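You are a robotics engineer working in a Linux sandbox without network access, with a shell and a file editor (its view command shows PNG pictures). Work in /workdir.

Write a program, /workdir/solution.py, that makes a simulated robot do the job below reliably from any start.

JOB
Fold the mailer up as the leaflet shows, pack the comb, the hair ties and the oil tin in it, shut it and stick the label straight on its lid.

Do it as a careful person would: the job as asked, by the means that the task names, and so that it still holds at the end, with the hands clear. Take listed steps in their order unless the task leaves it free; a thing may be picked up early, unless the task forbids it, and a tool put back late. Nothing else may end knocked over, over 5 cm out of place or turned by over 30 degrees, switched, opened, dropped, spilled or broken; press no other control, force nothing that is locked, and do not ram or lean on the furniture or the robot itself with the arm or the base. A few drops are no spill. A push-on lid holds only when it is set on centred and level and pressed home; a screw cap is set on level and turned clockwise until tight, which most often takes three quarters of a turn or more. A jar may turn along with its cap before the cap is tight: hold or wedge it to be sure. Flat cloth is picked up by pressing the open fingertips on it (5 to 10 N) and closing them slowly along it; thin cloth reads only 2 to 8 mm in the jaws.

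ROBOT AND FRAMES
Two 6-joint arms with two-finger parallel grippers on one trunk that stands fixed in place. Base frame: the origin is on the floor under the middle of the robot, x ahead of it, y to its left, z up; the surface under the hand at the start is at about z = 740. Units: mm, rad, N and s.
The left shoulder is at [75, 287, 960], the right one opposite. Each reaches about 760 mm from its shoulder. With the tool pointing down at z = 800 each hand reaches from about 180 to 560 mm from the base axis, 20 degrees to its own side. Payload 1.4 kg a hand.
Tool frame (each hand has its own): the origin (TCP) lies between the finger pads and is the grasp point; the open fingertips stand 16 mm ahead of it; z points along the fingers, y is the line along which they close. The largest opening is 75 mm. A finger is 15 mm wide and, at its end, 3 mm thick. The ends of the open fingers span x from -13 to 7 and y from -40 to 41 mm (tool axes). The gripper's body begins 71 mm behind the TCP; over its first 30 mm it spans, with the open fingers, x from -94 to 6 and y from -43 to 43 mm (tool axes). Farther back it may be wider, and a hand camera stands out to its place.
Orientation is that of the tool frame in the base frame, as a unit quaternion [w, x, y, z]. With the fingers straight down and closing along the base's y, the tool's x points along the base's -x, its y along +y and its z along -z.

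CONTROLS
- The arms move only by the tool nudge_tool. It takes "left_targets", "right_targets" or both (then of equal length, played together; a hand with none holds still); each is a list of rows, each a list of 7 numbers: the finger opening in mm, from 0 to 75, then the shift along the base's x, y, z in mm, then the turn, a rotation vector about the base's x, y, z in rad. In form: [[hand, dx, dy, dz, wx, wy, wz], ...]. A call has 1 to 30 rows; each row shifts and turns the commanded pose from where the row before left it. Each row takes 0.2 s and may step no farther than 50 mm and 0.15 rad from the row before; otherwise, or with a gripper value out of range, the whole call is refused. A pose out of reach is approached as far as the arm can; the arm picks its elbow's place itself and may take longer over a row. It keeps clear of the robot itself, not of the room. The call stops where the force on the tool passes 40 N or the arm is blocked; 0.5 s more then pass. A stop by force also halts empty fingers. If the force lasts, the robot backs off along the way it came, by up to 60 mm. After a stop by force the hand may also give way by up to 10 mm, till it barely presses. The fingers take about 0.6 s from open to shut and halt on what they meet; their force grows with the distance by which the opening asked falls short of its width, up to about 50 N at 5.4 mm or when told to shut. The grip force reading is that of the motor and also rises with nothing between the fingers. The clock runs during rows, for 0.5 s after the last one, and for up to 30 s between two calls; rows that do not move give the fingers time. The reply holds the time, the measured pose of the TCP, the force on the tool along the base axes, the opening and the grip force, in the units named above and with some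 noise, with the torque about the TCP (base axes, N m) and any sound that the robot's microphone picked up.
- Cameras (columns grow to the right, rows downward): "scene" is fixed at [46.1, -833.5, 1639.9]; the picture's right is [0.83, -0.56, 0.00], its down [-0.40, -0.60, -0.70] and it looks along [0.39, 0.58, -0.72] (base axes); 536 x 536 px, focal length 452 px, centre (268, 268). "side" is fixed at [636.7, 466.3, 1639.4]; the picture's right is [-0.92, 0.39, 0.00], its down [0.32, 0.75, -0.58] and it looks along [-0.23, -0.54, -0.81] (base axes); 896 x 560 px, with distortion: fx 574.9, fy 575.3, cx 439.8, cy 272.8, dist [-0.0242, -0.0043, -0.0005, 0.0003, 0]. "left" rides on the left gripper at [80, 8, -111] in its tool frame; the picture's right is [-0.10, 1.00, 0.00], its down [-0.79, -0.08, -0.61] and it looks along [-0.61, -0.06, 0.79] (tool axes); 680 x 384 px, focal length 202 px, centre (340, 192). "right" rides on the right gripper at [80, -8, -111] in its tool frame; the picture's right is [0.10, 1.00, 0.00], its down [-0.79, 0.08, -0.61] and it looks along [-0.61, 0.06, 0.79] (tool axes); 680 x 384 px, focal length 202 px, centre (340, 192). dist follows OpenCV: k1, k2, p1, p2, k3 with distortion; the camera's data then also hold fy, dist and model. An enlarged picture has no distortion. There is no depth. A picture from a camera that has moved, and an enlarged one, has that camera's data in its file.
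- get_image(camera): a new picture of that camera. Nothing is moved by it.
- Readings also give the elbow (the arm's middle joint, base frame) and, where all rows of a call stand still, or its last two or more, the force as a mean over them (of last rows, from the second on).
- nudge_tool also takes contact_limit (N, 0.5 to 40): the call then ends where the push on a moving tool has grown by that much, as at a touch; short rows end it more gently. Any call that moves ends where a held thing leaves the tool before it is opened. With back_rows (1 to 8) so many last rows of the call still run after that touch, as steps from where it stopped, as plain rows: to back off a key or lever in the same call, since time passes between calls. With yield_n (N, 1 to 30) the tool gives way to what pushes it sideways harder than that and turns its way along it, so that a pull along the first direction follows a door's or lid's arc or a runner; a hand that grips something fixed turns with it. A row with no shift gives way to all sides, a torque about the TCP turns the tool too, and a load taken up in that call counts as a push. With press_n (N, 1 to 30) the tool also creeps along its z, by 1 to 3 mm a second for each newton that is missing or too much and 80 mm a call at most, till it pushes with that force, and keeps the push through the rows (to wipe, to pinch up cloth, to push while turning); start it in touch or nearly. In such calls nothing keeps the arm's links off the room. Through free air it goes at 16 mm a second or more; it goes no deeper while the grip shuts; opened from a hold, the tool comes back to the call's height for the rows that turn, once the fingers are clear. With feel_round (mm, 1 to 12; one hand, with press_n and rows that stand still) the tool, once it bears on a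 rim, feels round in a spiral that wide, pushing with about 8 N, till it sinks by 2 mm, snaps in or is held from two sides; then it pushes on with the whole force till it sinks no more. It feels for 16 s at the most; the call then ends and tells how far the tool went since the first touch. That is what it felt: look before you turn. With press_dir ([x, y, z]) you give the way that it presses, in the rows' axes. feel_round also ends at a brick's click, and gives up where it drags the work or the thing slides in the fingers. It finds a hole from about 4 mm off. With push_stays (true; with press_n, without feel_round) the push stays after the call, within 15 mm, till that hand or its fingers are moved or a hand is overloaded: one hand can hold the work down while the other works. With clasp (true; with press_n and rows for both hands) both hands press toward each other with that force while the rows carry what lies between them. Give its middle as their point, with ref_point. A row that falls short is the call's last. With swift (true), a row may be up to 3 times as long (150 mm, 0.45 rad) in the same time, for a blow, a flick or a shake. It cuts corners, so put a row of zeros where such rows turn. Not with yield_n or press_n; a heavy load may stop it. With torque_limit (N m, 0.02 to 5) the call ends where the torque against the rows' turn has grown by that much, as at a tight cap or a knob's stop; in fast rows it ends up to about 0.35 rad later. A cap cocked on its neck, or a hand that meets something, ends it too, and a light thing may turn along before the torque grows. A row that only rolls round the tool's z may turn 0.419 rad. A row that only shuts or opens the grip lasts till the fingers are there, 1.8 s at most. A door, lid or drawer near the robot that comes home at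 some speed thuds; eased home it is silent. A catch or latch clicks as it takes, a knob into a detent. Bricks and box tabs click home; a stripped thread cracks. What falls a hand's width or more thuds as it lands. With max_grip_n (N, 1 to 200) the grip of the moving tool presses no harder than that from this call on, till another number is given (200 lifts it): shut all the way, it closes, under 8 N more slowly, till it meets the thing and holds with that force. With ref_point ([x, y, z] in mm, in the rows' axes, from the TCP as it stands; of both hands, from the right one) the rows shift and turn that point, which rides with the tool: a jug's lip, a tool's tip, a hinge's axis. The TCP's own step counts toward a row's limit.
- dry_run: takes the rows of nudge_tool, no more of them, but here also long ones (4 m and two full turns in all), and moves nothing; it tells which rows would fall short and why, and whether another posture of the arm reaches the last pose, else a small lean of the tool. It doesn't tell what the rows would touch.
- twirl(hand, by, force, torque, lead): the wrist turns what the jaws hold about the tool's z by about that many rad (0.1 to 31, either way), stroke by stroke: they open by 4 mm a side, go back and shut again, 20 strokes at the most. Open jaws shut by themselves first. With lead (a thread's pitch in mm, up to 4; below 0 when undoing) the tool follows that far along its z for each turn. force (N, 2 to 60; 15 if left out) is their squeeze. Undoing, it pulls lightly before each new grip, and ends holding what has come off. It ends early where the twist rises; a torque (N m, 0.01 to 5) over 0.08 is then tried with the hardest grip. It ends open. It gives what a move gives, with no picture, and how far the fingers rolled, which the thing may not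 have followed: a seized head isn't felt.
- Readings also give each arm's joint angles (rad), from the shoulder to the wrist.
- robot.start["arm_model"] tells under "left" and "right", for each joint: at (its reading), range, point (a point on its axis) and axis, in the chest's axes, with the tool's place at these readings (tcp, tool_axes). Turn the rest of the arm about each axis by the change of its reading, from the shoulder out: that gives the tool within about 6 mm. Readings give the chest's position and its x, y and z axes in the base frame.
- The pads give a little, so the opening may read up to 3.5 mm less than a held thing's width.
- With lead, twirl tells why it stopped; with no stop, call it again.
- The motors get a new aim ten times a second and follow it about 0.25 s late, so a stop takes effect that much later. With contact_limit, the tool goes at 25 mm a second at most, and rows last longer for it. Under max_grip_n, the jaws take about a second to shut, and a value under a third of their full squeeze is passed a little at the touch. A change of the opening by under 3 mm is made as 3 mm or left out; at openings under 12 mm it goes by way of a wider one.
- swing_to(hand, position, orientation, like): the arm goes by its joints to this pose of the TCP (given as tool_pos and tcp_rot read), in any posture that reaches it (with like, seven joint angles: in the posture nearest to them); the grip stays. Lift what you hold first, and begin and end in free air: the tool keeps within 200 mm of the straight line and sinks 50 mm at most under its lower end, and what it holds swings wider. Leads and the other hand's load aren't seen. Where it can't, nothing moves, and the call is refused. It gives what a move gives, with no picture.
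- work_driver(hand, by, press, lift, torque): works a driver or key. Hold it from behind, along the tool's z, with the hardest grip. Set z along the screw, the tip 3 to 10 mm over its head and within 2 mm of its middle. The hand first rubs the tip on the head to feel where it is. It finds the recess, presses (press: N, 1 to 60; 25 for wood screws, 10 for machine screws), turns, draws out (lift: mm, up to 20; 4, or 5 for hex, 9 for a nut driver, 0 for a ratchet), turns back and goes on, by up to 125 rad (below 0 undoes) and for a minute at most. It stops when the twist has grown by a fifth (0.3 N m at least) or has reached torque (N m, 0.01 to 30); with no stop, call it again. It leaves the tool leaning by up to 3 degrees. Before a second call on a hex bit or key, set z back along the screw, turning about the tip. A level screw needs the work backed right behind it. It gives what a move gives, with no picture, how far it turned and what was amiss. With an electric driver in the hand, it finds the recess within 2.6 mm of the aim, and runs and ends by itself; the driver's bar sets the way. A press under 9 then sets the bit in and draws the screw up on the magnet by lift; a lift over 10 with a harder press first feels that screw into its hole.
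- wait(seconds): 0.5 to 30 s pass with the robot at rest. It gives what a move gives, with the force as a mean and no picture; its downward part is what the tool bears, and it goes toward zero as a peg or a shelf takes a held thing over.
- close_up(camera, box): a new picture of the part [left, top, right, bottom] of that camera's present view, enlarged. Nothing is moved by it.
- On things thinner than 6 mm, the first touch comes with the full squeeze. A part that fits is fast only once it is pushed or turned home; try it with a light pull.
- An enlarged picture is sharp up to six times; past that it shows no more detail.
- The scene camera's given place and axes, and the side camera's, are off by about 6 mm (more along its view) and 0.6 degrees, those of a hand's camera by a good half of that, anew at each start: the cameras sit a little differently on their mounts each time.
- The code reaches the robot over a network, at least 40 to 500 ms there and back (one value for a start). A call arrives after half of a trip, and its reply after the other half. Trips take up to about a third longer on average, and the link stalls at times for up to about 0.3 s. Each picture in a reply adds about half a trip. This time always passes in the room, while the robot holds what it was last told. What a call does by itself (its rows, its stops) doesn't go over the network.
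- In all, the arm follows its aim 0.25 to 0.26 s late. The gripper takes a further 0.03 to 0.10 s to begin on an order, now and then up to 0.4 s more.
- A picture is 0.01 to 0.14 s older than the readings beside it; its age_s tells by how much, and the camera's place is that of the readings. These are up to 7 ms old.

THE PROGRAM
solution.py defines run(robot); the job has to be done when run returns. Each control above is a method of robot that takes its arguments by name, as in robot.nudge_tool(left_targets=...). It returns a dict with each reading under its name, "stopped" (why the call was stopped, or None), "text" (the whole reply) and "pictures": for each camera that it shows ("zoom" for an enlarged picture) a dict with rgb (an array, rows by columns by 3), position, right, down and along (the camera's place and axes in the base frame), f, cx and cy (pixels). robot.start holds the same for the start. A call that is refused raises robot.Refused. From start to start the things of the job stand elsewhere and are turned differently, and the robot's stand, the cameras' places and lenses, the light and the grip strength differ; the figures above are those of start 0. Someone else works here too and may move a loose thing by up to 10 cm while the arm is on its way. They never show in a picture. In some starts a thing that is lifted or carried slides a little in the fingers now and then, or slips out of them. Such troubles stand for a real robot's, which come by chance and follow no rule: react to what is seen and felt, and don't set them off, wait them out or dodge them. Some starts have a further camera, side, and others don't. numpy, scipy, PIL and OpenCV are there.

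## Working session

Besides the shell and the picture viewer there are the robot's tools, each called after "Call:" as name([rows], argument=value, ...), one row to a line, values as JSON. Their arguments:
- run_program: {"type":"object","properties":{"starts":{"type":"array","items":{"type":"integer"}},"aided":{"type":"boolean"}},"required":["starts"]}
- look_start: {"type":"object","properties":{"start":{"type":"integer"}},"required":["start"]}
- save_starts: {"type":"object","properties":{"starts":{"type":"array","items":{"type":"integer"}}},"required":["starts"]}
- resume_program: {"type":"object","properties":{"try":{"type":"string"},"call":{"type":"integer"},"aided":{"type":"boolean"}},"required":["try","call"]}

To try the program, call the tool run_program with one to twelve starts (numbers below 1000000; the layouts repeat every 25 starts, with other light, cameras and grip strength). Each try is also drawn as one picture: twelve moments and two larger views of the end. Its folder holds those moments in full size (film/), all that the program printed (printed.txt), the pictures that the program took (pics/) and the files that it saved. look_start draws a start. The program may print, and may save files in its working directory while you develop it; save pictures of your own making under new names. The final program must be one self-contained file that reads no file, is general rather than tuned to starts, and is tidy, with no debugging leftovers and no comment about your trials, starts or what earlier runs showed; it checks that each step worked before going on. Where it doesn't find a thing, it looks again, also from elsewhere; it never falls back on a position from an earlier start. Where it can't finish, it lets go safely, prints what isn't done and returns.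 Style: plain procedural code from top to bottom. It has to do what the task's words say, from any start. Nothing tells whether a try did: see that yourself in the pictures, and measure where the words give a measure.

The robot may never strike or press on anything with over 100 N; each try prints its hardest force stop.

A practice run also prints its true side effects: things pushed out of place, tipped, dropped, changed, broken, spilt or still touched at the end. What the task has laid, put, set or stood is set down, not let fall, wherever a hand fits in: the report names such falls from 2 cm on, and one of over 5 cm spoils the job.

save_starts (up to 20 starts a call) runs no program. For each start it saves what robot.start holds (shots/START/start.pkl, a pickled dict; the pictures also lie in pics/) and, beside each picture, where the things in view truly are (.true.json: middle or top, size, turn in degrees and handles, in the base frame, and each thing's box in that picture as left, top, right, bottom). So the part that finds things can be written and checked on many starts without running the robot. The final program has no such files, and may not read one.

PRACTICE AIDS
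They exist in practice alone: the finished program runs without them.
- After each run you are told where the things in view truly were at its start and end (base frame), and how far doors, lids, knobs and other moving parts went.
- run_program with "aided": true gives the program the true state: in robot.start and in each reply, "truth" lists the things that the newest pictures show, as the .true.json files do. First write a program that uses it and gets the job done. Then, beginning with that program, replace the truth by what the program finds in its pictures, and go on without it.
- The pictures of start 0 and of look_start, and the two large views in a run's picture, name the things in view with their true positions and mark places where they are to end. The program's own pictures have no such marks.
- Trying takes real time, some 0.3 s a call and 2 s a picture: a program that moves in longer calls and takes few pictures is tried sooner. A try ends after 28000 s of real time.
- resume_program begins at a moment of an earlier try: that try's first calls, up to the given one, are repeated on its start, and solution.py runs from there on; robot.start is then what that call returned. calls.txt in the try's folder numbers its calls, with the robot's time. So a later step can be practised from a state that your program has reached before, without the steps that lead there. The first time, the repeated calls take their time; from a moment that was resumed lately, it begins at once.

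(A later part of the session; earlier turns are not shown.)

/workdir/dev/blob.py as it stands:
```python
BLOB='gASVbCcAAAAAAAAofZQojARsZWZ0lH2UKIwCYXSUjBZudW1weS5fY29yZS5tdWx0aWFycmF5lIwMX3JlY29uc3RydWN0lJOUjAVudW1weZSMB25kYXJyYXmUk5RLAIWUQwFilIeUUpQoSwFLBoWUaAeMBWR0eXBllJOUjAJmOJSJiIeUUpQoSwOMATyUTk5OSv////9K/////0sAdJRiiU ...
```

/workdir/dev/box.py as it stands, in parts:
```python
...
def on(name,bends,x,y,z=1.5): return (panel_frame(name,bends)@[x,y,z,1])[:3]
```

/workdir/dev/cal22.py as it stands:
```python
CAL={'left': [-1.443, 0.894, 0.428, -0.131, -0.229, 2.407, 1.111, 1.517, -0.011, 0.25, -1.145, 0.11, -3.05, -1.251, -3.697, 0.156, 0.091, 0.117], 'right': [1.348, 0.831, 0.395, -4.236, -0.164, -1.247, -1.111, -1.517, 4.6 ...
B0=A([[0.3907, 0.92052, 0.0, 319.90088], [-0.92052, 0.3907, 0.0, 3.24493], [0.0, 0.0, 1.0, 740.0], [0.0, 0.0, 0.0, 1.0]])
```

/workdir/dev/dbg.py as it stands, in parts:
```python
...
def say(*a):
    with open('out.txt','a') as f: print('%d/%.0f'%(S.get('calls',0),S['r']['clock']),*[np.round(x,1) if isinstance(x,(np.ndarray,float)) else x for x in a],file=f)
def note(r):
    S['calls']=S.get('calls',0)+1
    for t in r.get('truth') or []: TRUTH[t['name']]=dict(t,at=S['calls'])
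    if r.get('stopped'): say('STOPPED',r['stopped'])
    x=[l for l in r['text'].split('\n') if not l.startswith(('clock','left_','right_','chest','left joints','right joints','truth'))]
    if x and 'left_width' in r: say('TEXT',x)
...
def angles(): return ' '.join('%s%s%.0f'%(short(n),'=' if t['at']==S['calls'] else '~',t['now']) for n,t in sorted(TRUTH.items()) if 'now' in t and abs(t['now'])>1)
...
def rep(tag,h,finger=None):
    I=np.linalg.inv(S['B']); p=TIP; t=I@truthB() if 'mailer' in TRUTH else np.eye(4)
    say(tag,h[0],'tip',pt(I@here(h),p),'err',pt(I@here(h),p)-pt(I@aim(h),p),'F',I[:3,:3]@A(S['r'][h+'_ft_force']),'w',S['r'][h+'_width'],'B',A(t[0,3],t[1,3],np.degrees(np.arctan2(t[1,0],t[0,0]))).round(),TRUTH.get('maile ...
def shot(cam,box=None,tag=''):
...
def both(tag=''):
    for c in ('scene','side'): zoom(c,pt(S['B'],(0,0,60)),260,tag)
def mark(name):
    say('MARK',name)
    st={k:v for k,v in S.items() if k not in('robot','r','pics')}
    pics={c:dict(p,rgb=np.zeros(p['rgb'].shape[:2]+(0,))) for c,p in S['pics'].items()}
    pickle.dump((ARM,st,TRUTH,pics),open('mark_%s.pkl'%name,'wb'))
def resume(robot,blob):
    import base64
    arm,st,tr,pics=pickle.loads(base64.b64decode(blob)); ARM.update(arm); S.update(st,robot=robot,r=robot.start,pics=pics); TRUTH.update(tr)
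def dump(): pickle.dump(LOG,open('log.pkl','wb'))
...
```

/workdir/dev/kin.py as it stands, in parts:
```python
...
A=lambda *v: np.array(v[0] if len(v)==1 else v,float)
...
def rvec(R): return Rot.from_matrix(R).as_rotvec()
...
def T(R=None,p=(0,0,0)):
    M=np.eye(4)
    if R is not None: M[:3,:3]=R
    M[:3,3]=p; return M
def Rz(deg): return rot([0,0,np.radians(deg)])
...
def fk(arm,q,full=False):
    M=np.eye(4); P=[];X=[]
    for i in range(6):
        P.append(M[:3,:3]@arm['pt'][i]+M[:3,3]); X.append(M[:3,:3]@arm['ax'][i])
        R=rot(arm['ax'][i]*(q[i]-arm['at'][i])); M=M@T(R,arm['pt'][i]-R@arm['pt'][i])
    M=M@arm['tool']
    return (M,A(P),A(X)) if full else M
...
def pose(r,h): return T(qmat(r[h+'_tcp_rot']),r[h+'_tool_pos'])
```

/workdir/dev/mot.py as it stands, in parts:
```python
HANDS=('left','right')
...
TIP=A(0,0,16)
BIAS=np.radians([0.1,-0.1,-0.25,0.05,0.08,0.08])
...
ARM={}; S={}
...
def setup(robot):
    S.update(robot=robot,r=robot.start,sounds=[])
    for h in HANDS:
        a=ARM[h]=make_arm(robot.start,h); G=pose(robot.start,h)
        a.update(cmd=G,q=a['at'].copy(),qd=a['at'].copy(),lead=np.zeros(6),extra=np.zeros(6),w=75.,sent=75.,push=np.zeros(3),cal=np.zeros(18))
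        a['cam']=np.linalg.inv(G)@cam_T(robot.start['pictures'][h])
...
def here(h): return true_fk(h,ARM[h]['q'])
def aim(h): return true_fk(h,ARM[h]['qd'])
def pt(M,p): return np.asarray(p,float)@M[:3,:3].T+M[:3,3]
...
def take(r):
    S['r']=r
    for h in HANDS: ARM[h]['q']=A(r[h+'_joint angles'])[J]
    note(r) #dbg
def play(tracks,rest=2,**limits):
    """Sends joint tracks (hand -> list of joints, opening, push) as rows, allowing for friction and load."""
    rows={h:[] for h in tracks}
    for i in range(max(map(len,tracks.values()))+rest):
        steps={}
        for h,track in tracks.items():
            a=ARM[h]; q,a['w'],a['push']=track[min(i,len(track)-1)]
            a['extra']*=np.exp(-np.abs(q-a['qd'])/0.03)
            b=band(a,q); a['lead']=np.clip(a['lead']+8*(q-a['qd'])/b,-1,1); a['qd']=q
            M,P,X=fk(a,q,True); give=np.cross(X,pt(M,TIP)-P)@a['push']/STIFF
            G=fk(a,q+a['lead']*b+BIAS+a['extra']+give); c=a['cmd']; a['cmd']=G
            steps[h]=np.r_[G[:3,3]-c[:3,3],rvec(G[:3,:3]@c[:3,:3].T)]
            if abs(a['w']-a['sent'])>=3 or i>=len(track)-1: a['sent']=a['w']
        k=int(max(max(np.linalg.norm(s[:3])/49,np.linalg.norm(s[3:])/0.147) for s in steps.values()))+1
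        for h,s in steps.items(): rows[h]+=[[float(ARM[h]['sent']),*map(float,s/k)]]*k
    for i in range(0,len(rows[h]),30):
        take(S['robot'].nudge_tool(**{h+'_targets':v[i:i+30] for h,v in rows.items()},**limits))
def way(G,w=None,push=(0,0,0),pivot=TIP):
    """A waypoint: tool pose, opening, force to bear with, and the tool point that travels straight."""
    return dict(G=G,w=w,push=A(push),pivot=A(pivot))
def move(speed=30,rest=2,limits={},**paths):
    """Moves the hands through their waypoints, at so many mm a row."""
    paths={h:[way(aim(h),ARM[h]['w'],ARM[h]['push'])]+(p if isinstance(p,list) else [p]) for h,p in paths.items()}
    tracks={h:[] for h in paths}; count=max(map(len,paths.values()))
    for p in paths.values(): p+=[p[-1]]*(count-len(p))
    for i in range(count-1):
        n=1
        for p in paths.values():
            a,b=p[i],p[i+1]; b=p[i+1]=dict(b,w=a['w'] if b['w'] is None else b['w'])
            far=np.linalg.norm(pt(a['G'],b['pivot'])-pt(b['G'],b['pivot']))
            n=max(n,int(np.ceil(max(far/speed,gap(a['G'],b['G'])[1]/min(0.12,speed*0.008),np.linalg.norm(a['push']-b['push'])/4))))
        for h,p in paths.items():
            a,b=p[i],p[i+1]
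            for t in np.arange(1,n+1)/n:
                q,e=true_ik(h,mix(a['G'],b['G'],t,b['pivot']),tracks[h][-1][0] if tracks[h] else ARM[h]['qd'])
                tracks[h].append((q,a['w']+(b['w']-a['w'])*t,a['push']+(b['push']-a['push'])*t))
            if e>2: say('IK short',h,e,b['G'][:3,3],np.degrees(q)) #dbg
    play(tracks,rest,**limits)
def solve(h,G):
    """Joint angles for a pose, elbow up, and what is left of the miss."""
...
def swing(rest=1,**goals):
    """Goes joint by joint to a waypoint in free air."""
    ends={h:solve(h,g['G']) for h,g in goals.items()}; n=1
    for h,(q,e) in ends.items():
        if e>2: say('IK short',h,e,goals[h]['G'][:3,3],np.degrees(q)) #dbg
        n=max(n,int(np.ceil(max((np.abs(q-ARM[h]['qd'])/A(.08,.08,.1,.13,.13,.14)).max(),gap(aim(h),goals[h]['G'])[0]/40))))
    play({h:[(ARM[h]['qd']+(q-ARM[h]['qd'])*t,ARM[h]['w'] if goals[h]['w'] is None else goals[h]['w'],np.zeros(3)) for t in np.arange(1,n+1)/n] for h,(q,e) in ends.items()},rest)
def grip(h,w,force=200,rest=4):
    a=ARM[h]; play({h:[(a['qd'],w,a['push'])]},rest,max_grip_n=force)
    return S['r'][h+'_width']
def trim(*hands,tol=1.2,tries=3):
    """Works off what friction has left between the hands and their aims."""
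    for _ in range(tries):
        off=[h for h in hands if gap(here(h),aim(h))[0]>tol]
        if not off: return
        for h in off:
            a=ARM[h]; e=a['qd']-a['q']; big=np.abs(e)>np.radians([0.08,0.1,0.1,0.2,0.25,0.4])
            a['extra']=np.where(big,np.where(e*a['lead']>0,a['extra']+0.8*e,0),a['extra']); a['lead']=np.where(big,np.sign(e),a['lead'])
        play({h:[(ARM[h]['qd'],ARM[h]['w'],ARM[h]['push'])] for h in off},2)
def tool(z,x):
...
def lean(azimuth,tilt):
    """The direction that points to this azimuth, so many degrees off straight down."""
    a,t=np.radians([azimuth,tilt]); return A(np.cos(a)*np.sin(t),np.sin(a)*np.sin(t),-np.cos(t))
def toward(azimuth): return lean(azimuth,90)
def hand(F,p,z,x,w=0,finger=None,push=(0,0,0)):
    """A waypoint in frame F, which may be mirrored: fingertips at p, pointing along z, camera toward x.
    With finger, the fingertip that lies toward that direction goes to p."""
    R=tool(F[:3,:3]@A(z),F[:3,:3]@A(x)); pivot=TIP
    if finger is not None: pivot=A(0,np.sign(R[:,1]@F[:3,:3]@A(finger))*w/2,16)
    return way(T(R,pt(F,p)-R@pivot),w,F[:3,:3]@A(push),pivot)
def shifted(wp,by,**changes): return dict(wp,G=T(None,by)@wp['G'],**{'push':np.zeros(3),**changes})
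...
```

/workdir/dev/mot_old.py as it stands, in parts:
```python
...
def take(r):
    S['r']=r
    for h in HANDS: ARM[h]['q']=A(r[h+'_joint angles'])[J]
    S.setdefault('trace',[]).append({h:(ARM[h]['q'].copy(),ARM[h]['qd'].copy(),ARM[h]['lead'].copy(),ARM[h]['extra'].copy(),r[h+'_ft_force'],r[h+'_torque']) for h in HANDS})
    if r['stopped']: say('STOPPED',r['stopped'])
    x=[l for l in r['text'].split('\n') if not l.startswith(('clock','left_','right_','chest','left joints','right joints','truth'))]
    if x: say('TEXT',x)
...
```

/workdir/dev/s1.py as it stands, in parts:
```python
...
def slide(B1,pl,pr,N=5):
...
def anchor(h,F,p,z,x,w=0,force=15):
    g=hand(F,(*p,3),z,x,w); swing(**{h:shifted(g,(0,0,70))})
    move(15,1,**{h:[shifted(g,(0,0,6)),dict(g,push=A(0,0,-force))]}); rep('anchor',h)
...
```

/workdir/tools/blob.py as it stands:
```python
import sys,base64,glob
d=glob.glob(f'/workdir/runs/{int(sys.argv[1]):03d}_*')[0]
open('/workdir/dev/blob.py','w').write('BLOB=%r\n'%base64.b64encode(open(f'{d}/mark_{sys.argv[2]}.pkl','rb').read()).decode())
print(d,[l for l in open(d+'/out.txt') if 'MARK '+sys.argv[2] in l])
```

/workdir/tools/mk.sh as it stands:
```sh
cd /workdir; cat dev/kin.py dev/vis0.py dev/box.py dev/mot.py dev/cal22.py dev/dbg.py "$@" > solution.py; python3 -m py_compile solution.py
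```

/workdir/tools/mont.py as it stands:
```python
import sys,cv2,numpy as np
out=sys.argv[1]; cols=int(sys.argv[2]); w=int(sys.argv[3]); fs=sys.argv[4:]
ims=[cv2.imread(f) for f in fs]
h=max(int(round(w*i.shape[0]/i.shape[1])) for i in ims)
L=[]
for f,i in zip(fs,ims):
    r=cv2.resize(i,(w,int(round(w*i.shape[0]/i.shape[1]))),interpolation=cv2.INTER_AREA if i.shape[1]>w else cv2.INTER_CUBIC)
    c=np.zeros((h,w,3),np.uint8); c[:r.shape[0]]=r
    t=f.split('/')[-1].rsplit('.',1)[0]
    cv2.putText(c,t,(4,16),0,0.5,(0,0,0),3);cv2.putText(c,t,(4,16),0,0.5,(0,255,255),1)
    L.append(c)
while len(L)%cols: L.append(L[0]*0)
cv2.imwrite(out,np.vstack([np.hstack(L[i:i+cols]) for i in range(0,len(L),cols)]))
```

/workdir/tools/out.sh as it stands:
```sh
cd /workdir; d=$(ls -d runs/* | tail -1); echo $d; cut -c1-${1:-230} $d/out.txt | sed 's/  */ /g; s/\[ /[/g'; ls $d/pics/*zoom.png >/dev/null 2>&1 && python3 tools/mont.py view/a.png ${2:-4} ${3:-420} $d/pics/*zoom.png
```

View /workdir/view/a.png

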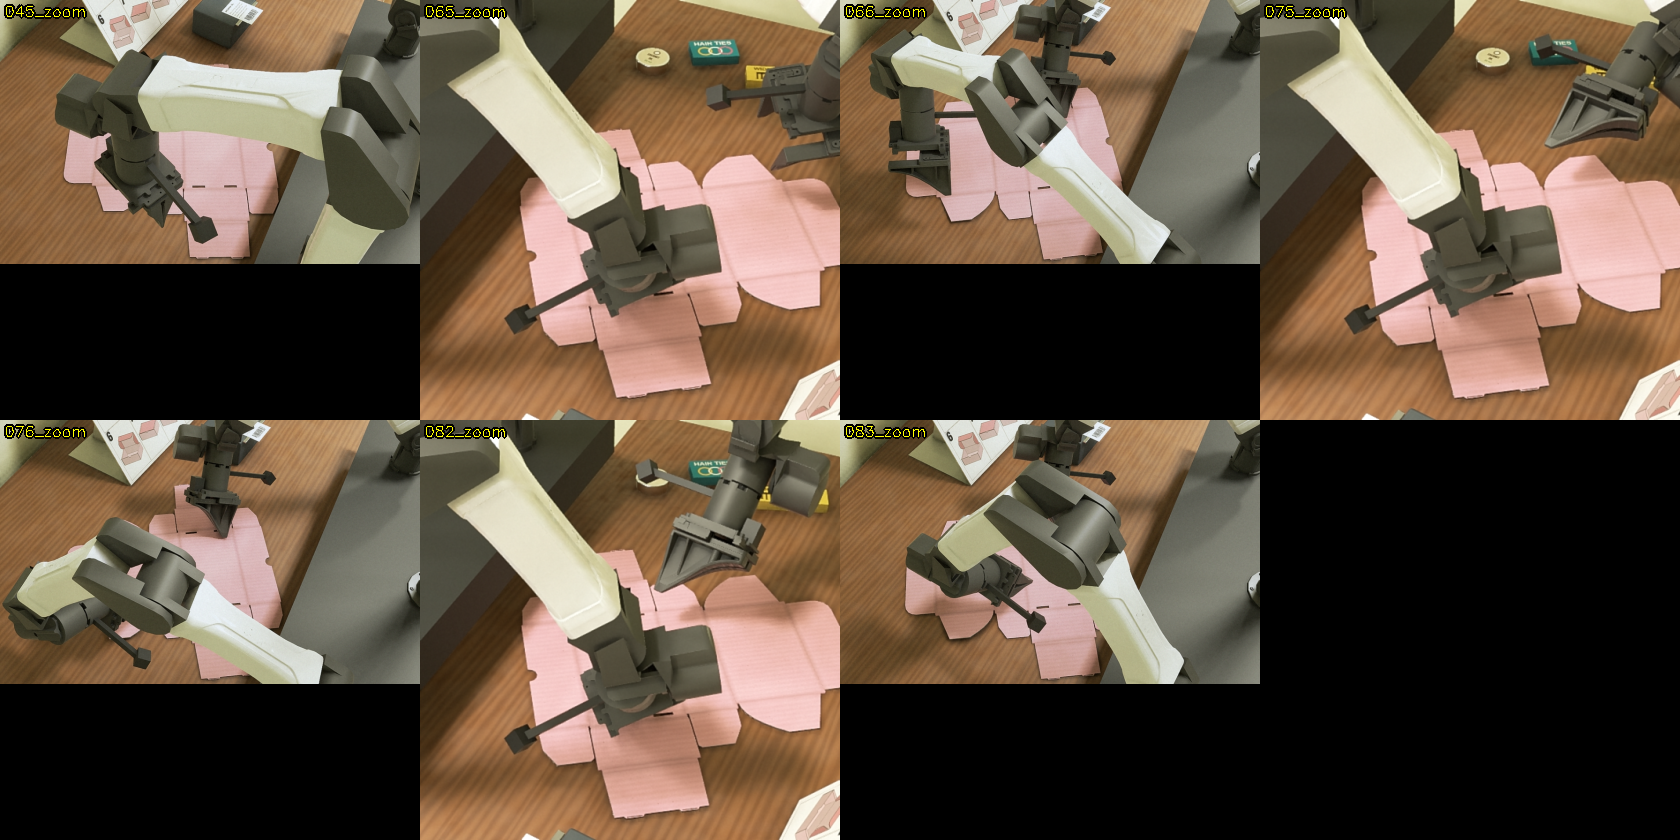

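```bash
cd /workdir; cat dev/e6.py; cut -c1-200 runs/018_start22/out.txt | sed 's/  */ /g; s/\[ /[/g' | head -30
```

```text
def run(robot):
    setup(robot); S['B']=B0
    for h in HANDS: ARM[h]['w']=0
    def dry(h,G,tag):
        c=ARM[h]['cmd']; d=G[:3,3]-c[:3,3]; v=rvec(G[:3,:3]@c[:3,:3].T); n=30
        t=robot.dry_run(**{h+'_targets':[[0,*(d/n),*(v/n)]]*n})['text']; say(tag,c[:3,3],d/n,t[:330])
    move(left=T(DOWN,(300,420,980)))
    h='right'
    for z in (760,800,840,880,920,960):
        move(right=T(DOWN,(300,-100,z)),rest=1); dry(h,T(DOWN,(60,-100,z)),'cam first')
    R=Rz(135)@DOWN
    for z in (960,920,880,840,800,760):
        move(right=T(R,(300,-60,z)),rest=1); dry(h,T(R,(60,-60,z)),'cam away')
    move(right=T(DOWN,(350,-150,900)),left=T(Rz(-90)@Ry(-80)@DOWN,(350,250,980)),rest=5); shot('left'); shot('scene'); shot('side')
    move(right=T(Rz(90)@DOWN,(350,-150,900)),rest=5); shot('left'); shot('scene'); shot('side')
    dump()
6 down right tip [85.4 84.8 1.9] aim [86.1 85.9 -14. ] F [0.1 -2.3 9.1] dq [0.1 -1.8 -0.2 2.2 0. -0. ] w 70.0 0.1 {}
14 shut right tip [87.4 85.1 2.1] aim [86.1 85.9 -14. ] F [1.2 -2. 9.3] dq [-0.2 -1.8 -0.3 2.3 -0.1 -0.2] w 54.7 5.6 {'right outer wall': 0.1, 'right lid wing': 0.1}
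16 lift 0 right tip [95.1 85.1 0.9] aim [93.7 86. -14. ] F [1.7 -4.9 6.8] dq [-0.3 -1.7 -0.2 2. -0.3 -0.3] w 54.7 4.8 {'right back ear': 2.6, 'right outer wall': 0.1, 'right lid wing': 0.1}
18 lift 4 right tip [95.9 86.1 2. ] aim [93.7 86. -14. ] F [2. -5.4 7.6] dq [-0.3 -1.6 -0.6 2.3 0.1 -0.3] w 49.1 6.5 {'right back ear': 7.0, 'right outer wall': 0.2, 'right lid wing': 0.1}
19 lift 8 right tip [96.4 86.4 2.4] aim [93.7 86. -14. ] F [1.6 -5.5 6.2] dq [-0.2 -1.5 -0.9 2.5 0.3 -0.2] w 49.1 5.8 {'right back ear': 11.1, 'right outer wall': 0.2, 'right lid wing': 0.1}
21 lift 12 right tip [96.1 86.7 2.8] aim [93.7 86. -14. ] F [1.1 -4.8 6.5] dq [-0.3 -1.2 -1.5 2.9 0. -0.3] w 49.1 5.7 {'right back ear': 15.0, 'right outer wall': 0.2, 'right lid wing': 0.1}
23 lift 16 right tip [95.4 86.6 3. ] aim [93.7 86. -14. ] F [2.5 -4.6 7.2] dq [-0. -1.5 -1. 2.5 0.5 -0.2] w 49.1 5.8 {'right back ear': 19.3, 'right outer wall': 0.2, 'right lid wing': 0.1}
24 lift 20 right tip [95.6 86.7 2.7] aim [93.7 86. -14. ] F [2. -4.4 6.6] dq [-0. -2. 0.1 1.6 0.6 -0.2] w 49.1 5.5 {'right back ear': 23.3, 'right outer wall': 0.2, 'right lid wing': 0.1}
26 lift 25 right tip [94.9 86.5 3.5] aim [93.7 86. -14. ] F [1.9 -5.6 6. ] dq [0.1 -1.6 -0.7 2.3 0.6 -0.2] w 49.1 5.8 {'right back ear': 28.3, 'right outer wall': 0.2, 'right lid wing': 0.1}
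28 lift 30 right tip [95.3 86.8 3.1] aim [93.7 86. -14. ] F [0.6 -5.8 5.9] dq [0.2 -1.3 -1. 2.4 1.1 -0.2] w 49.1 6.0 {'right back ear': 33.6, 'right outer wall': 0.2, 'right lid wing': 0.1}
28 IK short right 8.2 [440.8 -61.5 754.8] [40.4 84.2 24.6 85.7 122.5 23.8]
31 lift 35 right tip [93.6 93.2 -4. ] aim [91.7 92.2 -16.1] F [-2.2 1.8 2.2] dq [0.3 -0.2 -1.8 2.3 1.6 -0. ] w 26.3 0.1 {'right back ear': 1.0, 'right lid wing': 0.1}
31 IK short right 9.1 [439.8 -59.2 755.8] [41.9 91.1 12.4 85.7 126.7 26.9]
33 lift 40 right tip [88.2 106.8 -13.8] aim [81.4 119.7 -27.1] F [0.7 -3.9 5.1] dq [0.3 -4.2 6.9 0.7 1.4 -0.5] w 0.0 43.8 {'right lid wing': 0.1}
33 IK short right 70.7 [438.8 -56.7 756.7] [43.3 82.9 30.4 80. 130.9 30.2]
35 lift 45 right tip [93.7 100.5 -14.7] aim [87.4 103. -23. ] F [3.2 -5.6 3.9] dq [0.2 0. -0.8 2.2 2.1 -0.4] w 0.0 43.8 {'right lid wing': 0.1}
38 open right tip [117.6 95.8 10.7] aim [87.4 103. -23. ] F [0.3 0.5 9.5] dq [-0.2 -1. -0.8 6.9 8.3 -1.7] w 74.2 0.0 {'right lid wing': 0.1}
38 IK short right 110.8 [438.8 -56.7 830.7] [43.2 74. 30.6 80.9 131.1 30.1]
42 up right tip [80.4 133.8 51.6] aim [77.6 129.8 48.4] F [-0.9 1.5 -0.9] dq [-0.3 -0.8 0.9 -1.1 0.5 0.2] w 75.1 0.1 {'right back ear': 6.6, 'right lid wing': 0.1}
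52 wait right tip [80.1 134.4 53.5] aim [77.6 129.8 48.4] F [-1.8 2.2 -1.7] dq [-0.3 -1. 0.9 -1.1 0.5 0.2] w 75.1 0.0 {'right back ear': 6.6, 'right lid wing': 0.1}
63 wait right tip [79.8 135.2 54.4] aim [77.6 129.8 48.4] F [-1.6 1.6 -0.6] dq [-0.3 -1.1 0.9 -1.2 0.5 0.2] w 75.1 0.1 {'right back ear': 6.6, 'right lid wing': 0.1}
```

```bash
cd /workdir; python3 - <<'E'
import re
s=open('dev/mot.py').read()
s=s.replace("""    for i in range(0,len(rows[h]),30):
        take(S['robot'].nudge_tool(**{h+'_targets':v[i:i+30] for h,v in rows.items()},**limits))
""","""    for i in range(0,len(rows[h]),30):
        r=S['robot'].nudge_tool(**{h+'_targets':v[i:i+30] for h,v in rows.items()},**limits); take(r)
        if r['stopped'] or 'out of reach' in r['text']:
            for h in rows: ARM[h].update(cmd=pose(r,h),qd=ARM[h]['q'].copy(),lead=np.zeros(6),extra=np.zeros(6),push=np.zeros(3))
            return False
    return True
""")
s=s.replace("q,a['w'],a['push']=track[min(i,len(track)-1)]","q,a['w'],a['push'],a['pivot']=track[min(i,len(track)-1)]")
s=s.replace("give=np.cross(X,pt(M,TIP)-P)","give=np.cross(X,pt(M,a['pivot'])-P)")
s=s.replace("push=np.zeros(3),cal=np.zeros(18))","push=np.zeros(3),pivot=TIP,cal=np.zeros(18))")
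s=s.replace("a['push']+(b['push']-a['push'])*t))","a['push']+(b['push']-a['push'])*t,b['pivot']))")
s=s.replace("    play(tracks,rest,**limits)\n","    return play(tracks,rest,**limits)\n")
s=s.replace("goals[h]['w'],np.zeros(3)) for t","goals[h]['w'],np.zeros(3),TIP) for t")
s=s.replace("play({h:[(a['qd'],w,a['push'])]}","play({h:[(a['qd'],w,a['push'],a['pivot'])]}")
s=s.replace("[(ARM[h]['qd'],ARM[h]['w'],ARM[h]['push'])]","[(ARM[h]['qd'],ARM[h]['w'],ARM[h]['push'],ARM[h]['pivot'])]")
open('dev/mot.py','w').write(s)
d=open('dev/dbg.py').read()
d=d.replace("'chest','left joints'","'chest','stops so far','stopped in','left joints'").replace("ARM.update(arm);","ARM.update(arm); [ARM[h].setdefault('pivot',TIP) for h in HANDS];")
d=d.replace("say('STOPPED',r['stopped'])","say('STOPPED',r['stopped'][:90])")
d=d.replace("'w',S['r'][h+'_width'],","'w',S['r'][h+'_width'],S['r'][h+'_finger_force'],'r',np.degrees(I[:3,:3]@rvec(here(h)[:3,:3]@aim(h)[:3,:3].T)),")
d=d.replace(",TRUTH.get('mailer',{}).get('centre',[0,0,0])[2],angles())",",angles())")
open('dev/dbg.py','w').write(d)
E
cat > dev/e9.py <<'E'
def lever(h,F,p,out,x,angle=30,N=9,G=8,l0=-3,w0=70):
    f=-toward(out)
    g=hand(F,(*p,3),lean(out,l0),toward(x),w0,finger=f)
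    swing(**{h:shifted(g,(0,0,60))}); move(12,2,**{h:shifted(g,(0,0,8))}); trim(h)
    move(6,2,**{h:dict(g,push=A(0,0,-N))}); rep('pressed',h)
    w=grip(h,0,G,1); rep('shut',h)
    for l in np.arange(l0+3,angle+1,3):
        move(5,1,**{h:dict(hand(F,(*(A(p)+toward(out)[:2]*(w0-w)/2),3),lean(out,l),toward(x),w,finger=f,push=(0,0,-N)),w=0)}); rep('roll %d'%l,h)
        if S['r'][h+'_width']<40: break
    grip(h,75,200,2); move(15,0,**{h:shifted(g,(0,0,50))}); rep('up',h)
def run(robot):
    resume(robot,BLOB)
    slide(T(Rz(-55),(345,60,740)),(-110,20),(110,-20))
    B=S['B']
    anchor('right',B,(70,-35),lean(160,40),toward(-70)); mark('B')
    lever('left',B,(-78,193),180,-90,30)
    lever('left',B,(-78,193),180,-90,30)
    dump()
E
tools/mk.sh dev/blob.py dev/s1.py dev/e9.py
```

```text
(no output)
```

Call:
resume_program(try="021_start22", call=32, aided=true)

```text
start 22: the program ran to its end; ended at 155 s after 40 calls; force stops 0; side effects: kit box is still touched; kit box left dust is still touched; picture: runs/023_start22/film.png
truly, at the start (base frame, mm): mailer middle [313.0, -4.0, 741.0], turned -68.0 degrees; comb middle [619.0, 320.0, 748.0], turned 14.0 degrees; mailer inside top [317.0, -2.0, 743.0], turned -68.0 degrees; hair ties middle [435.0, 397.0, 748.0], turned 43.0 degrees; oil tin middle [360.0, 240.0, 749.0], turned -49.0 degrees; label middle [412.0, -304.0, 815.0], turned -96.0 degrees; mailer front wall middle [228.0, -37.0, 741.0], turned to 0.0 degrees (shut 90.0, open 0.0); mailer left inner wall middle [239.0, 184.0, 741.0], turned to 0.0 degrees (shut 90.0, open 0.0); mailer left back ear middle [352.0, 142.0, 741.0], turned to 0.0 degrees (shut 90.0, open 0.0); mailer left wall top middle [252.0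, 152.0, 741.0], turned to 0.0 degrees (shut 90.0, open 0.0); mailer right front ear middle [274.0, -149.0, 741.0], turned to -0.0 degrees (shut 90.0, open 0.0); mailer left outer wall middle [265.0, 118.0, 741.0], turned to -0.0 degrees (shut 90.0, open 0.0); mailer left front ear middle [185.0, 76.0, 741.0], turned to -0.0 degrees (shut 90.0, open 0.0); mailer right outer wall middle [362.0, -125.0, 741.0], turned to -0.0 degrees (shut 90.0, open 0.0); mailer left lid wing middle [442.0, 167.0, 741.0], turned to 0.0 degrees (shut 90.0, open 0.0); mailer back wall middle [399.0, 30.0, 741.0], turned to -0.0 degrees (shut 90.0, open 0.0)
truly, at the end (base frame, mm): mailer middle [343.0, 55.0, 741.0], turned -55.0 degrees; comb middle [432.0, 489.0, 748.0], turned 19.0 degrees; mailer inside top [346.0, 57.0, 743.0], turned -55.0 degrees; hair ties middle [304.0, 512.0, 748.0], turned 28.0 degrees; oil tin middle [224.0, 446.0, 749.0], turned -8.0 degrees; label middle [412.0, -304.0, 815.0], turned -96.0 degrees; mailer left lid wing middle [429.0, 250.0, 747.0], turned to 13.6 degrees (shut 90.0, open 0.0); mailer right outer wall middle [418.0, -52.0, 742.0], turned to 0.0 degrees (shut 90.0, open 0.0); mailer right front ear middle [338.0, -96.0, 742.0], turned to 0.1 degrees (shut 90.0, open 0.0); mailer front wall middle [268.0, 3.0, 742.0], turned to 0.1 degrees (shut 90.0, open 0.0); mailer right wall top middle [438.0, -82.0, 742.0], turned to 0.4 degrees (shut 90.0, open 0.0); mailer left back ear middle [348.0, 206.0, 742.0], turned to 0.2 degrees (shut 90.0, open 0.0); mailer lid middle [492.0, 159.0, 742.0], turned to -0.0 degrees (shut 90.0, open 0.0); mailer right inner wall middle [458.0, -111.0, 742.0], turned to -0.0 degrees (shut 90.0, open 0.0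); mailer tuck flap middle [563.0, 208.0, 742.0], turned to 0.3 degrees (shut 90.0, open 0.0); mailer right back ear middle [486.0, 7.0, 742.0], turned to 0.1 degrees (shut 90.0, open 0.0)
truly, parts that move: mailer front wall turns from 90 (shut) to 0 (open) degrees: 0 at the start, 0 to 0.1 on the way, 0.1 at the end; mailer left inner wall turns from 90 (shut) to 0 (open) degrees: 0 at the start, 0 to 0 on the way, 0 at the end; mailer left back ear turns from 90 (shut) to 0 (open) degrees: 0 at the start, 0 to 0.2 on the way, 0.2 at the end; mailer left wall top turns from 90 (shut) to 0 (open) degrees: 0 at the start, 0 to 0.2 on the way, 0.2 at the end; mailer right front ear turns from 90 (shut) to 0 (open) degrees: -0 at the start, -0 to 0.1 on the way, 0.1 at the end; mailer left outer wall turns from 90 (shut) to 0 (open) degrees: -0 at the start, -0 to -0 on the way, 0 at the end; mailer left front ear turns from 90 (shut) to 0 (open) degrees: -0 at the start, -0 to -0 on the way, 0 at the end; mailer right outer wall turns from 90 (shut) to 0 (open) degrees: -0 at the start, -0 to -0 on the way, 0 at the end
```

```bash
cd /workdir; tools/out.sh 200 4 420
```

```text
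runs/023_start22
34/84 down l tip [-114.4 16.8 2.8] err [-4.4 -3.2 -0.2] F [-0.2 0.6 10. ] w 0.0 43.8 r [-0.5 1. -0. ] B [0. 0. -0.] 
34/84 down r tip [109.6 -25. 2.6] err [-0.4 -5. -0.4] F [0.3 -0.2 7.9] w 0.0 39.1 r [-1.1 -0.3 0.2] B [0. 0. -0.] 
35/87 slid l tip [-117.2 19.4 3.7] err [-7.2 -0.6 0.7] F [4. -0.5 5.8] w 0.0 43.8 r [-0.1 1.6 0.5] B [1. 4. 1.] 
35/87 slid r tip [109.7 -12.3 3.7] err [-0.3 7.7 0.8] F [0.7 -5. 4.6] w 0.0 39.0 r [1.5 -0.1 -0. ] B [1. 4. 1.] 
36/89 [348.9 61.8 740. ] -55.0
38/94 anchor r tip [69.7 -39.6 2.8] err [-0.3 -4.6 -0.2] F [1.8 -0.7 19.3] w 0.0 38.6 r [-1.5 -0.2 -0.3] B [0. 0. -0.] 
38/94 MARK B
43/104 pressed l tip [-117.1 191.5 -0.5] err [-4.2 -1.5 -1.7] F [1.1 2.9 15.1] w 70.2 0.0 r [-0.4 1.2 0. ] B [0. 0. -0.] 
44/110 shut l tip [-115.8 191.6 -0.4] err [-2.9 -1.4 -1.6] F [0.7 -0.4 13.3] w 60.3 4.4 r [-0.4 0.8 0.1] B [-1. -1. -0.] 
45/112 roll 0 l tip [-115.9 190.7 1.2] err [-2.8 -2.3 -1.8] F [-1.9 -0.9 10.1] w 57.8 8.2 r [-1. 0.3 0.1] B [0. 0. -0.] llw=3
46/113 roll 3 l tip [-115.6 190.9 2.6] err [-2.6 -2.1 -2. ] F [-2.1 -2.8 9.8] w 57.6 7.2 r [-0.7 0.2 0. ] B [0. 0. -0.] llw=6
47/114 roll 6 l tip [-115.1 190.9 4.4] err [-2.2 -2.1 -1.8] F [-1.9 -2.2 9.5] w 57.4 6.9 r [-0.8 0. 0.1] B [0. 0. -0.] llw=9
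48/116 roll 9 l tip [-115.2 191.1 6.2] err [-2.5 -1.9 -1.6] F [-3.1 -2.7 9.6] w 57.4 7.0 r [-0.6 0.3 0.2] B [0. 0. -0.] llw=12
49/117 roll 12 l tip [-114.5 191.1 7.7] err [-2.2 -1.9 -1.6] F [-2.7 -2.2 10. ] w 57.2 5.8 r [-0.8 0.1 0.2] B [0. 0. -0.] llw=15
50/118 roll 15 l tip [-114.5 191.1 8.6] err [-2.5 -1.9 -2.2] F [-2.9 -2.1 9.3] w 57.1 5.1 r [-0.9 -0.1 0.3] B [0. 0. -0.] llw=18
51/120 roll 18 l tip [-112.5 191.5 9.1] err [-1. -1.4 -3.2] F [-2.4 -2. 8.8] w 46.3 0.1 r [-0.4 0.4 0. ] B [0. 0. -1.] llw=3
52/121 roll 21 l tip [-105.7 192. 6.5] err [5.3 -1. -7.3] F [1.4 0.2 5.7] w 20.9 0.0 r [-0. -0.6 0.2] B [-1. -0. -0.] llw=3
54/124 up l tip [-115.4 194.6 52.7] err [-2.4 1.6 1.6] F [2.3 2.3 0.1] w 71.6 0.0 r [0.5 1.1 0.4] B [-1. -0. -0.] llw=3
58/131 pressed l tip [-116.8 190.4 -0.3] err [-3.8 -2.5 -1.4] F [0.8 0.1 13.3] w 71.6 0.1 r [-0.4 1. -0. ] B [-1. -0. -0.] llw=3
59/136 shut l tip [-116.8 190. -0.7] err [-3.8 -3. -1.8] F [-0.6 -0.3 13.4] w 62.8 6.4 r [-0.6 0.9 -0.2] B [-1. -0. -0.] llw=3
60/138 roll 0 l tip [-115.7 189.8 1.7] err [-2.7 -3.2 -1.4] F [-2.4 -1.6 9.4] w 62.6 5.7 r [-1. 0.5 -0.2] B [-1. -0. -0.] llw=6
61/139 roll 3 l tip [-115.6 189.3 3. ] err [-2.6 -3.7 -1.7] F [-2.7 -2.1 9. ] w 62.6 4.9 r [-1.2 0.1 -0.1] B [-1. -0. -0.] llw=9
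62/141 roll 6 l tip [-118.9 190.9 5.3] err [-6.1 -2.1 -1.1] F [-2.5 -1.3 9.5] w 52.6 8.1 r [-0.9 1.6 -0.1] B [-1. 1. -0.] llw=12
63/142 roll 9 l tip [-118.3 190.9 6.3] err [-5.7 -2.1 -1.7] F [-4.4 -1.9 9.9] w 52.2 5.6 r [-0.9 0.9 -0. ] B [-1. 1. -0.] llw=15
64/144 roll 12 l tip [-118.3 190.6 7.5] err [-6. -2.4 -2.1] F [-3.8 -2. 8.6] w 52.0 5.7 r [-0.9 0.9 -0. ] B [-1. 1. -0.] llw=18
65/145 roll 15 l tip [-117.6 191.5 9.5] err [-5.7 -1.5 -1.7] F [-3. -1. 10.2] w 52.0 5.5 r [-0.9 1.1 0.1] B [-1. 1. -0.] llw=21
66/146 roll 18 l tip [-117.2 191. 11.1] err [-5.7 -1.9 -1.7] F [-4.9 -1.9 9.6] w 52.0 5.5 r [-1. 1. 0.1] B [-1. 1. -0.] llw=24
67/148 roll 21 l tip [-116.3 190.7 12.2] err [-5.3 -2.3 -2.1] F [-4.6 -2.7 10.4] w 52.0 6.1 r [-0.8 0.8 0. ] B [-1. 1. -0.] llw=27
68/149 roll 24 l tip [-115.5 191.1 14.1] err [-5.2 -1.9 -1.7] F [-4.4 -2.2 10.4] w 52.0 4.9 r [-0.7 0.8 0.1] B [-1. 1. -0.] llw=30
69/150 roll 27 l tip [-115.1 190.9 14.8] err [-5.5 -2. -2.5] F [-4.6 -2.8 8.2] w 52.0 4.8 r [-1. 0.7 0.3] B [-1. 1. -0.] llw=33
70/151 roll 30 l tip [-113.7 191. 16. ] err [-4.8 -1.9 -2.7] F [-3.4 -2.8 9.5] w 52.0 5.8 r [-0.8 0.9 0.3] B [-1. 1. -0.] llw=36
71/153 TEXT ["left hand out of reach, approached as far as the arm can: row 1 (row 1: the arm can't take that pose from this posture; short by 0.0 mm and 0.052 rad)"]
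72/155 up l tip [-107.6 189.8 7.5] err [5.4 -3.2 -43.6] F [0.8 1.8 -0.9] w 71.6 0.4 r [-0.9 1.8 0.7] B [-1. 1. -0.] llw=14
```

```bash
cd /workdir
python3 - <<'E'
s=open('dev/mot.py').read()
s=s.replace("G=fk(a,q+a['lead']*b+BIAS+a['extra']+give);","G=fk(a,np.clip(q+a['lead']*b+BIAS+a['extra']+give,a['lo']+0.012,a['hi']-0.012));")
s=s.replace("if r['stopped'] or 'out of reach' in r['text']:","if r['stopped']:")
open('dev/mot.py','w').write(s)
s=open('dev/s1.py').read()
s=s[:s.index('def lever')]+'''def lever(h,F,p,out,x,angle=30,N=16,G=14,l0=-3,w0=70,step=11):
    """Finger A on the card at p, finger B beyond the edge in direction out (azimuth)."""
    f=-toward(out)
    g=hand(F,(*p,3),lean(out,l0),toward(x),w0,finger=f)
    swing(**{h:shifted(g,(0,0,60))}); move(12,2,**{h:shifted(g,(0,0,8))}); trim(h)
    move(6,1,**{h:dict(g,push=A(0,0,-N))}); rep('pressed',h)
    w=grip(h,0,G,1); rep('shut',h)
    for l in np.arange(l0+step,angle+1,step):
        move(5,1,**{h:dict(hand(F,(*(A(p)+toward(out)[:2]*(w0-w)/2),3),lean(out,l),toward(x),w,finger=f,push=(0,0,-N)),w=0)}); rep('roll %d'%l,h)
        if S['r'][h+'_width']<40: break
    held=S['r'][h+'_width']>40
    grip(h,75,200,2); move(15,0,**{h:shifted(g,(0,0,50))}); rep('up',h)
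    return held
'''
open('dev/s1.py','w').write(s)
E
python3 tools/blob.py 23 B
cat > dev/e9.py <<'E'
def run(robot):
    resume(robot,BLOB); B=S['B']
    for i in range(3):
        if lever('left',B,(-76,193),180,-90,30): break
    mark('C')
    h='left'
    g=hand(B,(-165,190,1),lean(0,55),toward(-90),0)
    swing(left=shifted(g,(0,0,50))); move(12,2,left=dict(g,push=A(0,0,-2))); rep('table',h)
    for p,az,t in (((-130,190,1),0,55),((-115,180,25),-10,60),((-80,160,50),-30,65),((-60,120,70),-45,65)):
        move(8,1,left=hand(B,p,lean(az,t),toward(az-90))); rep(str(p),h)
    both()
    for th,az,t in ((60,-55,65),(75,-55,60),(90,-50,55),(105,-45,45)):
        move(8,2,left=hand(B,on('back',{'back':th},-40,111,-2),lean(az,t),toward(az-90))); rep(str(th),h)
    both()
    dump()
E
tools/mk.sh dev/blob.py dev/s1.py dev/e9.py
```

```text
/workdir/runs/023_start22 ['38/94 MARK B\n']
```

Call:
resume_program(try="023_start22", call=38, aided=true)

```text
start 22: the program ran to its end; ended at 136 s after 25 calls; force stops 2, the hardest at 40 N; side effects: kit box is still touched; picture: runs/024_start22/film.png
truly, at the start (base frame, mm): mailer middle [313.0, -4.0, 741.0], turned -68.0 degrees; comb middle [619.0, 320.0, 748.0], turned 14.0 degrees; mailer inside top [317.0, -2.0, 743.0], turned -68.0 degrees; hair ties middle [435.0, 397.0, 748.0], turned 43.0 degrees; oil tin middle [360.0, 240.0, 749.0], turned -49.0 degrees; label middle [412.0, -304.0, 815.0], turned -96.0 degrees; mailer front wall middle [228.0, -37.0, 741.0], turned to 0.0 degrees (shut 90.0, open 0.0); mailer left inner wall middle [239.0, 184.0, 741.0], turned to 0.0 degrees (shut 90.0, open 0.0); mailer left back ear middle [352.0, 142.0, 741.0], turned to 0.0 degrees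 (shut 90.0, open 0.0); mailer left wall top middle [252.0, 152.0, 741.0], turned to 0.0 degrees (shut 90.0, open 0.0); mailer right front ear middle [274.0, -149.0, 741.0], turned to -0.0 degrees (shut 90.0, open 0.0); mailer left outer wall middle [265.0, 118.0, 741.0], turned to -0.0 degrees (shut 90.0, open 0.0); mailer left front ear middle [185.0, 76.0, 741.0], turned to -0.0 degrees (shut 90.0, open 0.0); mailer right outer wall middle [362.0, -125.0, 741.0], turned to -0.0 degrees (shut 90.0, open 0.0); mailer left lid wing middle [442.0, 167.0, 741.0], turned to 0.0 degrees (shut 90.0, open 0.0); mailer back wall middle [399.0, 30.0, 741.0], turned to -0.0 degrees (shut 90.0, open 0.0)
truly, at the end (base frame, mm): mailer middle [345.0, 49.0, 742.0], turned -59.0 degrees; comb middle [432.0, 489.0, 748.0], turned 19.0 degrees; mailer inside top [348.0, 51.0, 743.0], turned -59.0 degrees; hair ties middle [304.0, 512.0, 748.0], turned 28.0 degrees; oil tin middle [224.0, 446.0, 749.0], turned -8.0 degrees; label middle [412.0, -304.0, 815.0], turned -96.0 degrees; mailer right outer wall middle [413.0, -63.0, 742.0], turned to -0.0 degrees (shut 90.0, open 0.0); mailer right front ear middle [331.0, -101.0, 742.0], turned to 0.1 degrees (shut 90.0, open 0.0); mailer left back ear middle [359.0, 200.0, 742.0], turned to 0.1 degrees (shut 90.0, open 0.0); mailer back wall middle [423.0, 97.0, 742.0], turned to -0.0 degrees (shut 90.0, open 0.0); mailer front wall middle [267.0, 2.0, 742.0], turned to 0.1 degrees (shut 90.0, open 0.0); mailer right wall top middle [432.0, -93.0, 742.0], turned to 0.4 degrees (shut 90.0, open 0.0); mailer left outer wall middle [277.0, 161.0, 742.0], turned to 0.0 degrees (shut 90.0, open 0.0); mailer right inner wall middle [450.0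, -123.0, 742.0], turned to -0.0 degrees (shut 90.0, open 0.0); mailer left wall top middle [258.0, 192.0, 742.0], turned to 0.1 degrees (shut 90.0, open 0.0); mailer right back ear middle [485.0, -7.0, 742.0], turned to 0.1 degrees (shut 90.0, open 0.0)
truly, parts that move: mailer front wall turns from 90 (shut) to 0 (open) degrees: 0 at the start, 0 to 0.1 on the way, 0.1 at the end; mailer left inner wall turns from 90 (shut) to 0 (open) degrees: 0 at the start, 0 to 0 on the way, 0 at the end; mailer left back ear turns from 90 (shut) to 0 (open) degrees: 0 at the start, 0 to 0.1 on the way, 0.1 at the end; mailer left wall top turns from 90 (shut) to 0 (open) degrees: 0 at the start, 0 to 0.2 on the way, 0.1 at the end; mailer right front ear turns from 90 (shut) to 0 (open) degrees: -0 at the start, -0 to 0.1 on the way, 0.1 at the end; mailer left outer wall turns from 90 (shut) to 0 (open) degrees: -0 at the start, -0 to -0 on the way, 0 at the end; mailer left front ear turns from 90 (shut) to 0 (open) degrees: -0 at the start, -0 to -0 on the way, 0 at the end; mailer right outer wall turns from 90 (shut) to 0 (open) degrees: -0 at the start, -0 to 0.1 on the way, -0 at the end
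```

```bash
cd /workdir; tools/out.sh 200 4 420
```

```text
runs/024_start22
43/104 pressed l tip [-118. 190.4 -1.2] err [-7. -2.6 -2.3] F [-0.9 0.3 20.2] w 70.4 0.0 r [-0.1 1.8 0.2] B [0. 0. -0.] 
44/106 STOPPED stopped in row 1 (left hand): the force on the tool passed its limit at 40 N (the readings
44/106 shut l tip [-114.1 191.4 1.3] err [0. 0. 0.] F [-1.1 0. 3.9] w 60.7 4.1 r [0. 0. 0.] B [0. 0. -0.] 
45/108 roll 8 l tip [-117. 191.6 5.1] err [-6.3 -1.4 -2.2] F [-2.8 -0.8 18.2] w 50.0 10.5 r [-0.6 1.4 -0. ] B [0. 0. -1.] llw=11
46/110 roll 19 l tip [-114.8 191.6 10.7] err [-5.4 -1.4 -2.2] F [-3.3 -1.7 17.2] w 50.0 10.5 r [-0.7 1.2 0.2] B [0. 0. -1.] llw=22
47/112 roll 30 l tip [-111.2 191.7 15.6] err [-4.3 -1.3 -2.5] F [-3. -1.7 17.9] w 50.0 9.9 r [-0.5 1.2 0.3] B [0. 0. -1.] llw=34
49/115 up l tip [-114.3 193.6 51.3] err [-3.3 0.6 0.1] F [2.3 1.6 -1.3] w 71.6 0.1 r [0.7 1.3 0.3] B [0. 0. -1.] llw=9
49/115 MARK C
51/120 table l tip [-166.7 187.3 1.9] err [-1.7 -2.6 1. ] F [-3.3 -2.3 6.3] w 0.0 42.6 r [-0.9 -0.4 0. ] B [0. 0. -1.] llw=9
52/121 STOPPED stopped in row 5 (left hand): the force on the tool passed its limit at 40 N (the readings
52/121 (-130, 190, 1) l tip [-153.1 190.9 6.3] err [0. 0. 0.] F [-0. 1.1 0.5] w 0.0 0.2 r [0. 0. 0.] B [-1. 1. -1.] llw=9
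53/123 (-115, 180, 25) l tip [-120.8 178.1 19.3] err [-5.8 -1.9 -5.7] F [0.1 -1.4 0.9] w 0.0 0.1 r [-0.4 1.6 0.2] B [5. -1. -4.] llw=11
54/125 (-80, 160, 50) l tip [-85.4 157. 43. ] err [-5.4 -3. -7. ] F [-0.9 -3.4 1.3] w 0.0 0.1 r [0.2 1.7 0. ] B [5. -1. -4.] llw=11
55/128 (-60, 120, 70) l tip [-64.5 118. 65.9] err [-4.5 -1.9 -4.2] F [-1.2 -2.7 0.6] w 0.0 0.0 r [0.3 1.1 0. ] B [5. -1. -4.] llw=11
58/131 60 l tip [-44.6 85.3 40.2] err [-4.6 -2.6 -4.6] F [-1.7 -4.1 0.9] w 0.0 0.1 r [0.5 0.8 -0. ] B [5. -1. -4.] llw=11
59/132 75 l tip [-42.2 74.2 49.3] err [-2.2 -1.6 -1.5] F [1. 2.1 -0.7] w 0.0 0.1 r [1.1 0.2 -0.1] B [5. -1. -4.] llw=11
60/134 90 l tip [-43.7 60. 50.5] err [-3.7 -2.5 -3. ] F [1.8 3.7 -1.2] w 0.0 0.2 r [0.8 0.6 -0.2] B [5. -1. -4.] llw=11
61/136 105 l tip [-44. 47.3 49.2] err [-4. -1.6 -3.4] F [1.2 3.4 -1.7] w 0.0 0.1 r [0.6 0.7 0. ] B [5. -1. -4.] llw~11
```

```bash
cd /workdir
python3 tools/blob.py 24 C
cat > dev/e9.py <<'E'
def run(robot):
    resume(robot,BLOB); B=S['B']
    h='left'
    g=hand(B,(-155,192,2),lean(0,55),toward(-90),0)
    swing(left=shifted(g,(0,0,50))); move(10,1,left=[shifted(g,(0,0,8)),dict(g,push=A(0,0,-1))]); rep('table',h)
    move(3,1,left=hand(B,(-137,192,2),lean(0,55),toward(-90),push=(0,0,-1))); rep('in',h)
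    for th,x,y,az,t in ((5,-133,192,0,55),(10,-128,192,0,57),(20,-118,188,-10,60),(30,-105,180,-20,63),(45,-80,160,-35,65),(60,-60,135,-50,65)):
        move(4,1,left=hand(B,on('back',{'back':th},x,y,0),lean(az,t),toward(az-90))); rep(str(th),h)
        if th in(10,30,60): both()
    for th,az,t in ((75,-55,60),(90,-50,55),(105,-45,45)):
        move(8,2,left=hand(B,on('back',{'back':th},-40,115,-2),lean(az,t),toward(az-90))); rep(str(th),h)
    both(); mark('D')
    dump()
E
tools/mk.sh dev/blob.py dev/s1.py dev/e9.py
```

```text
/workdir/runs/024_start22 ['49/115 MARK C\n']
```

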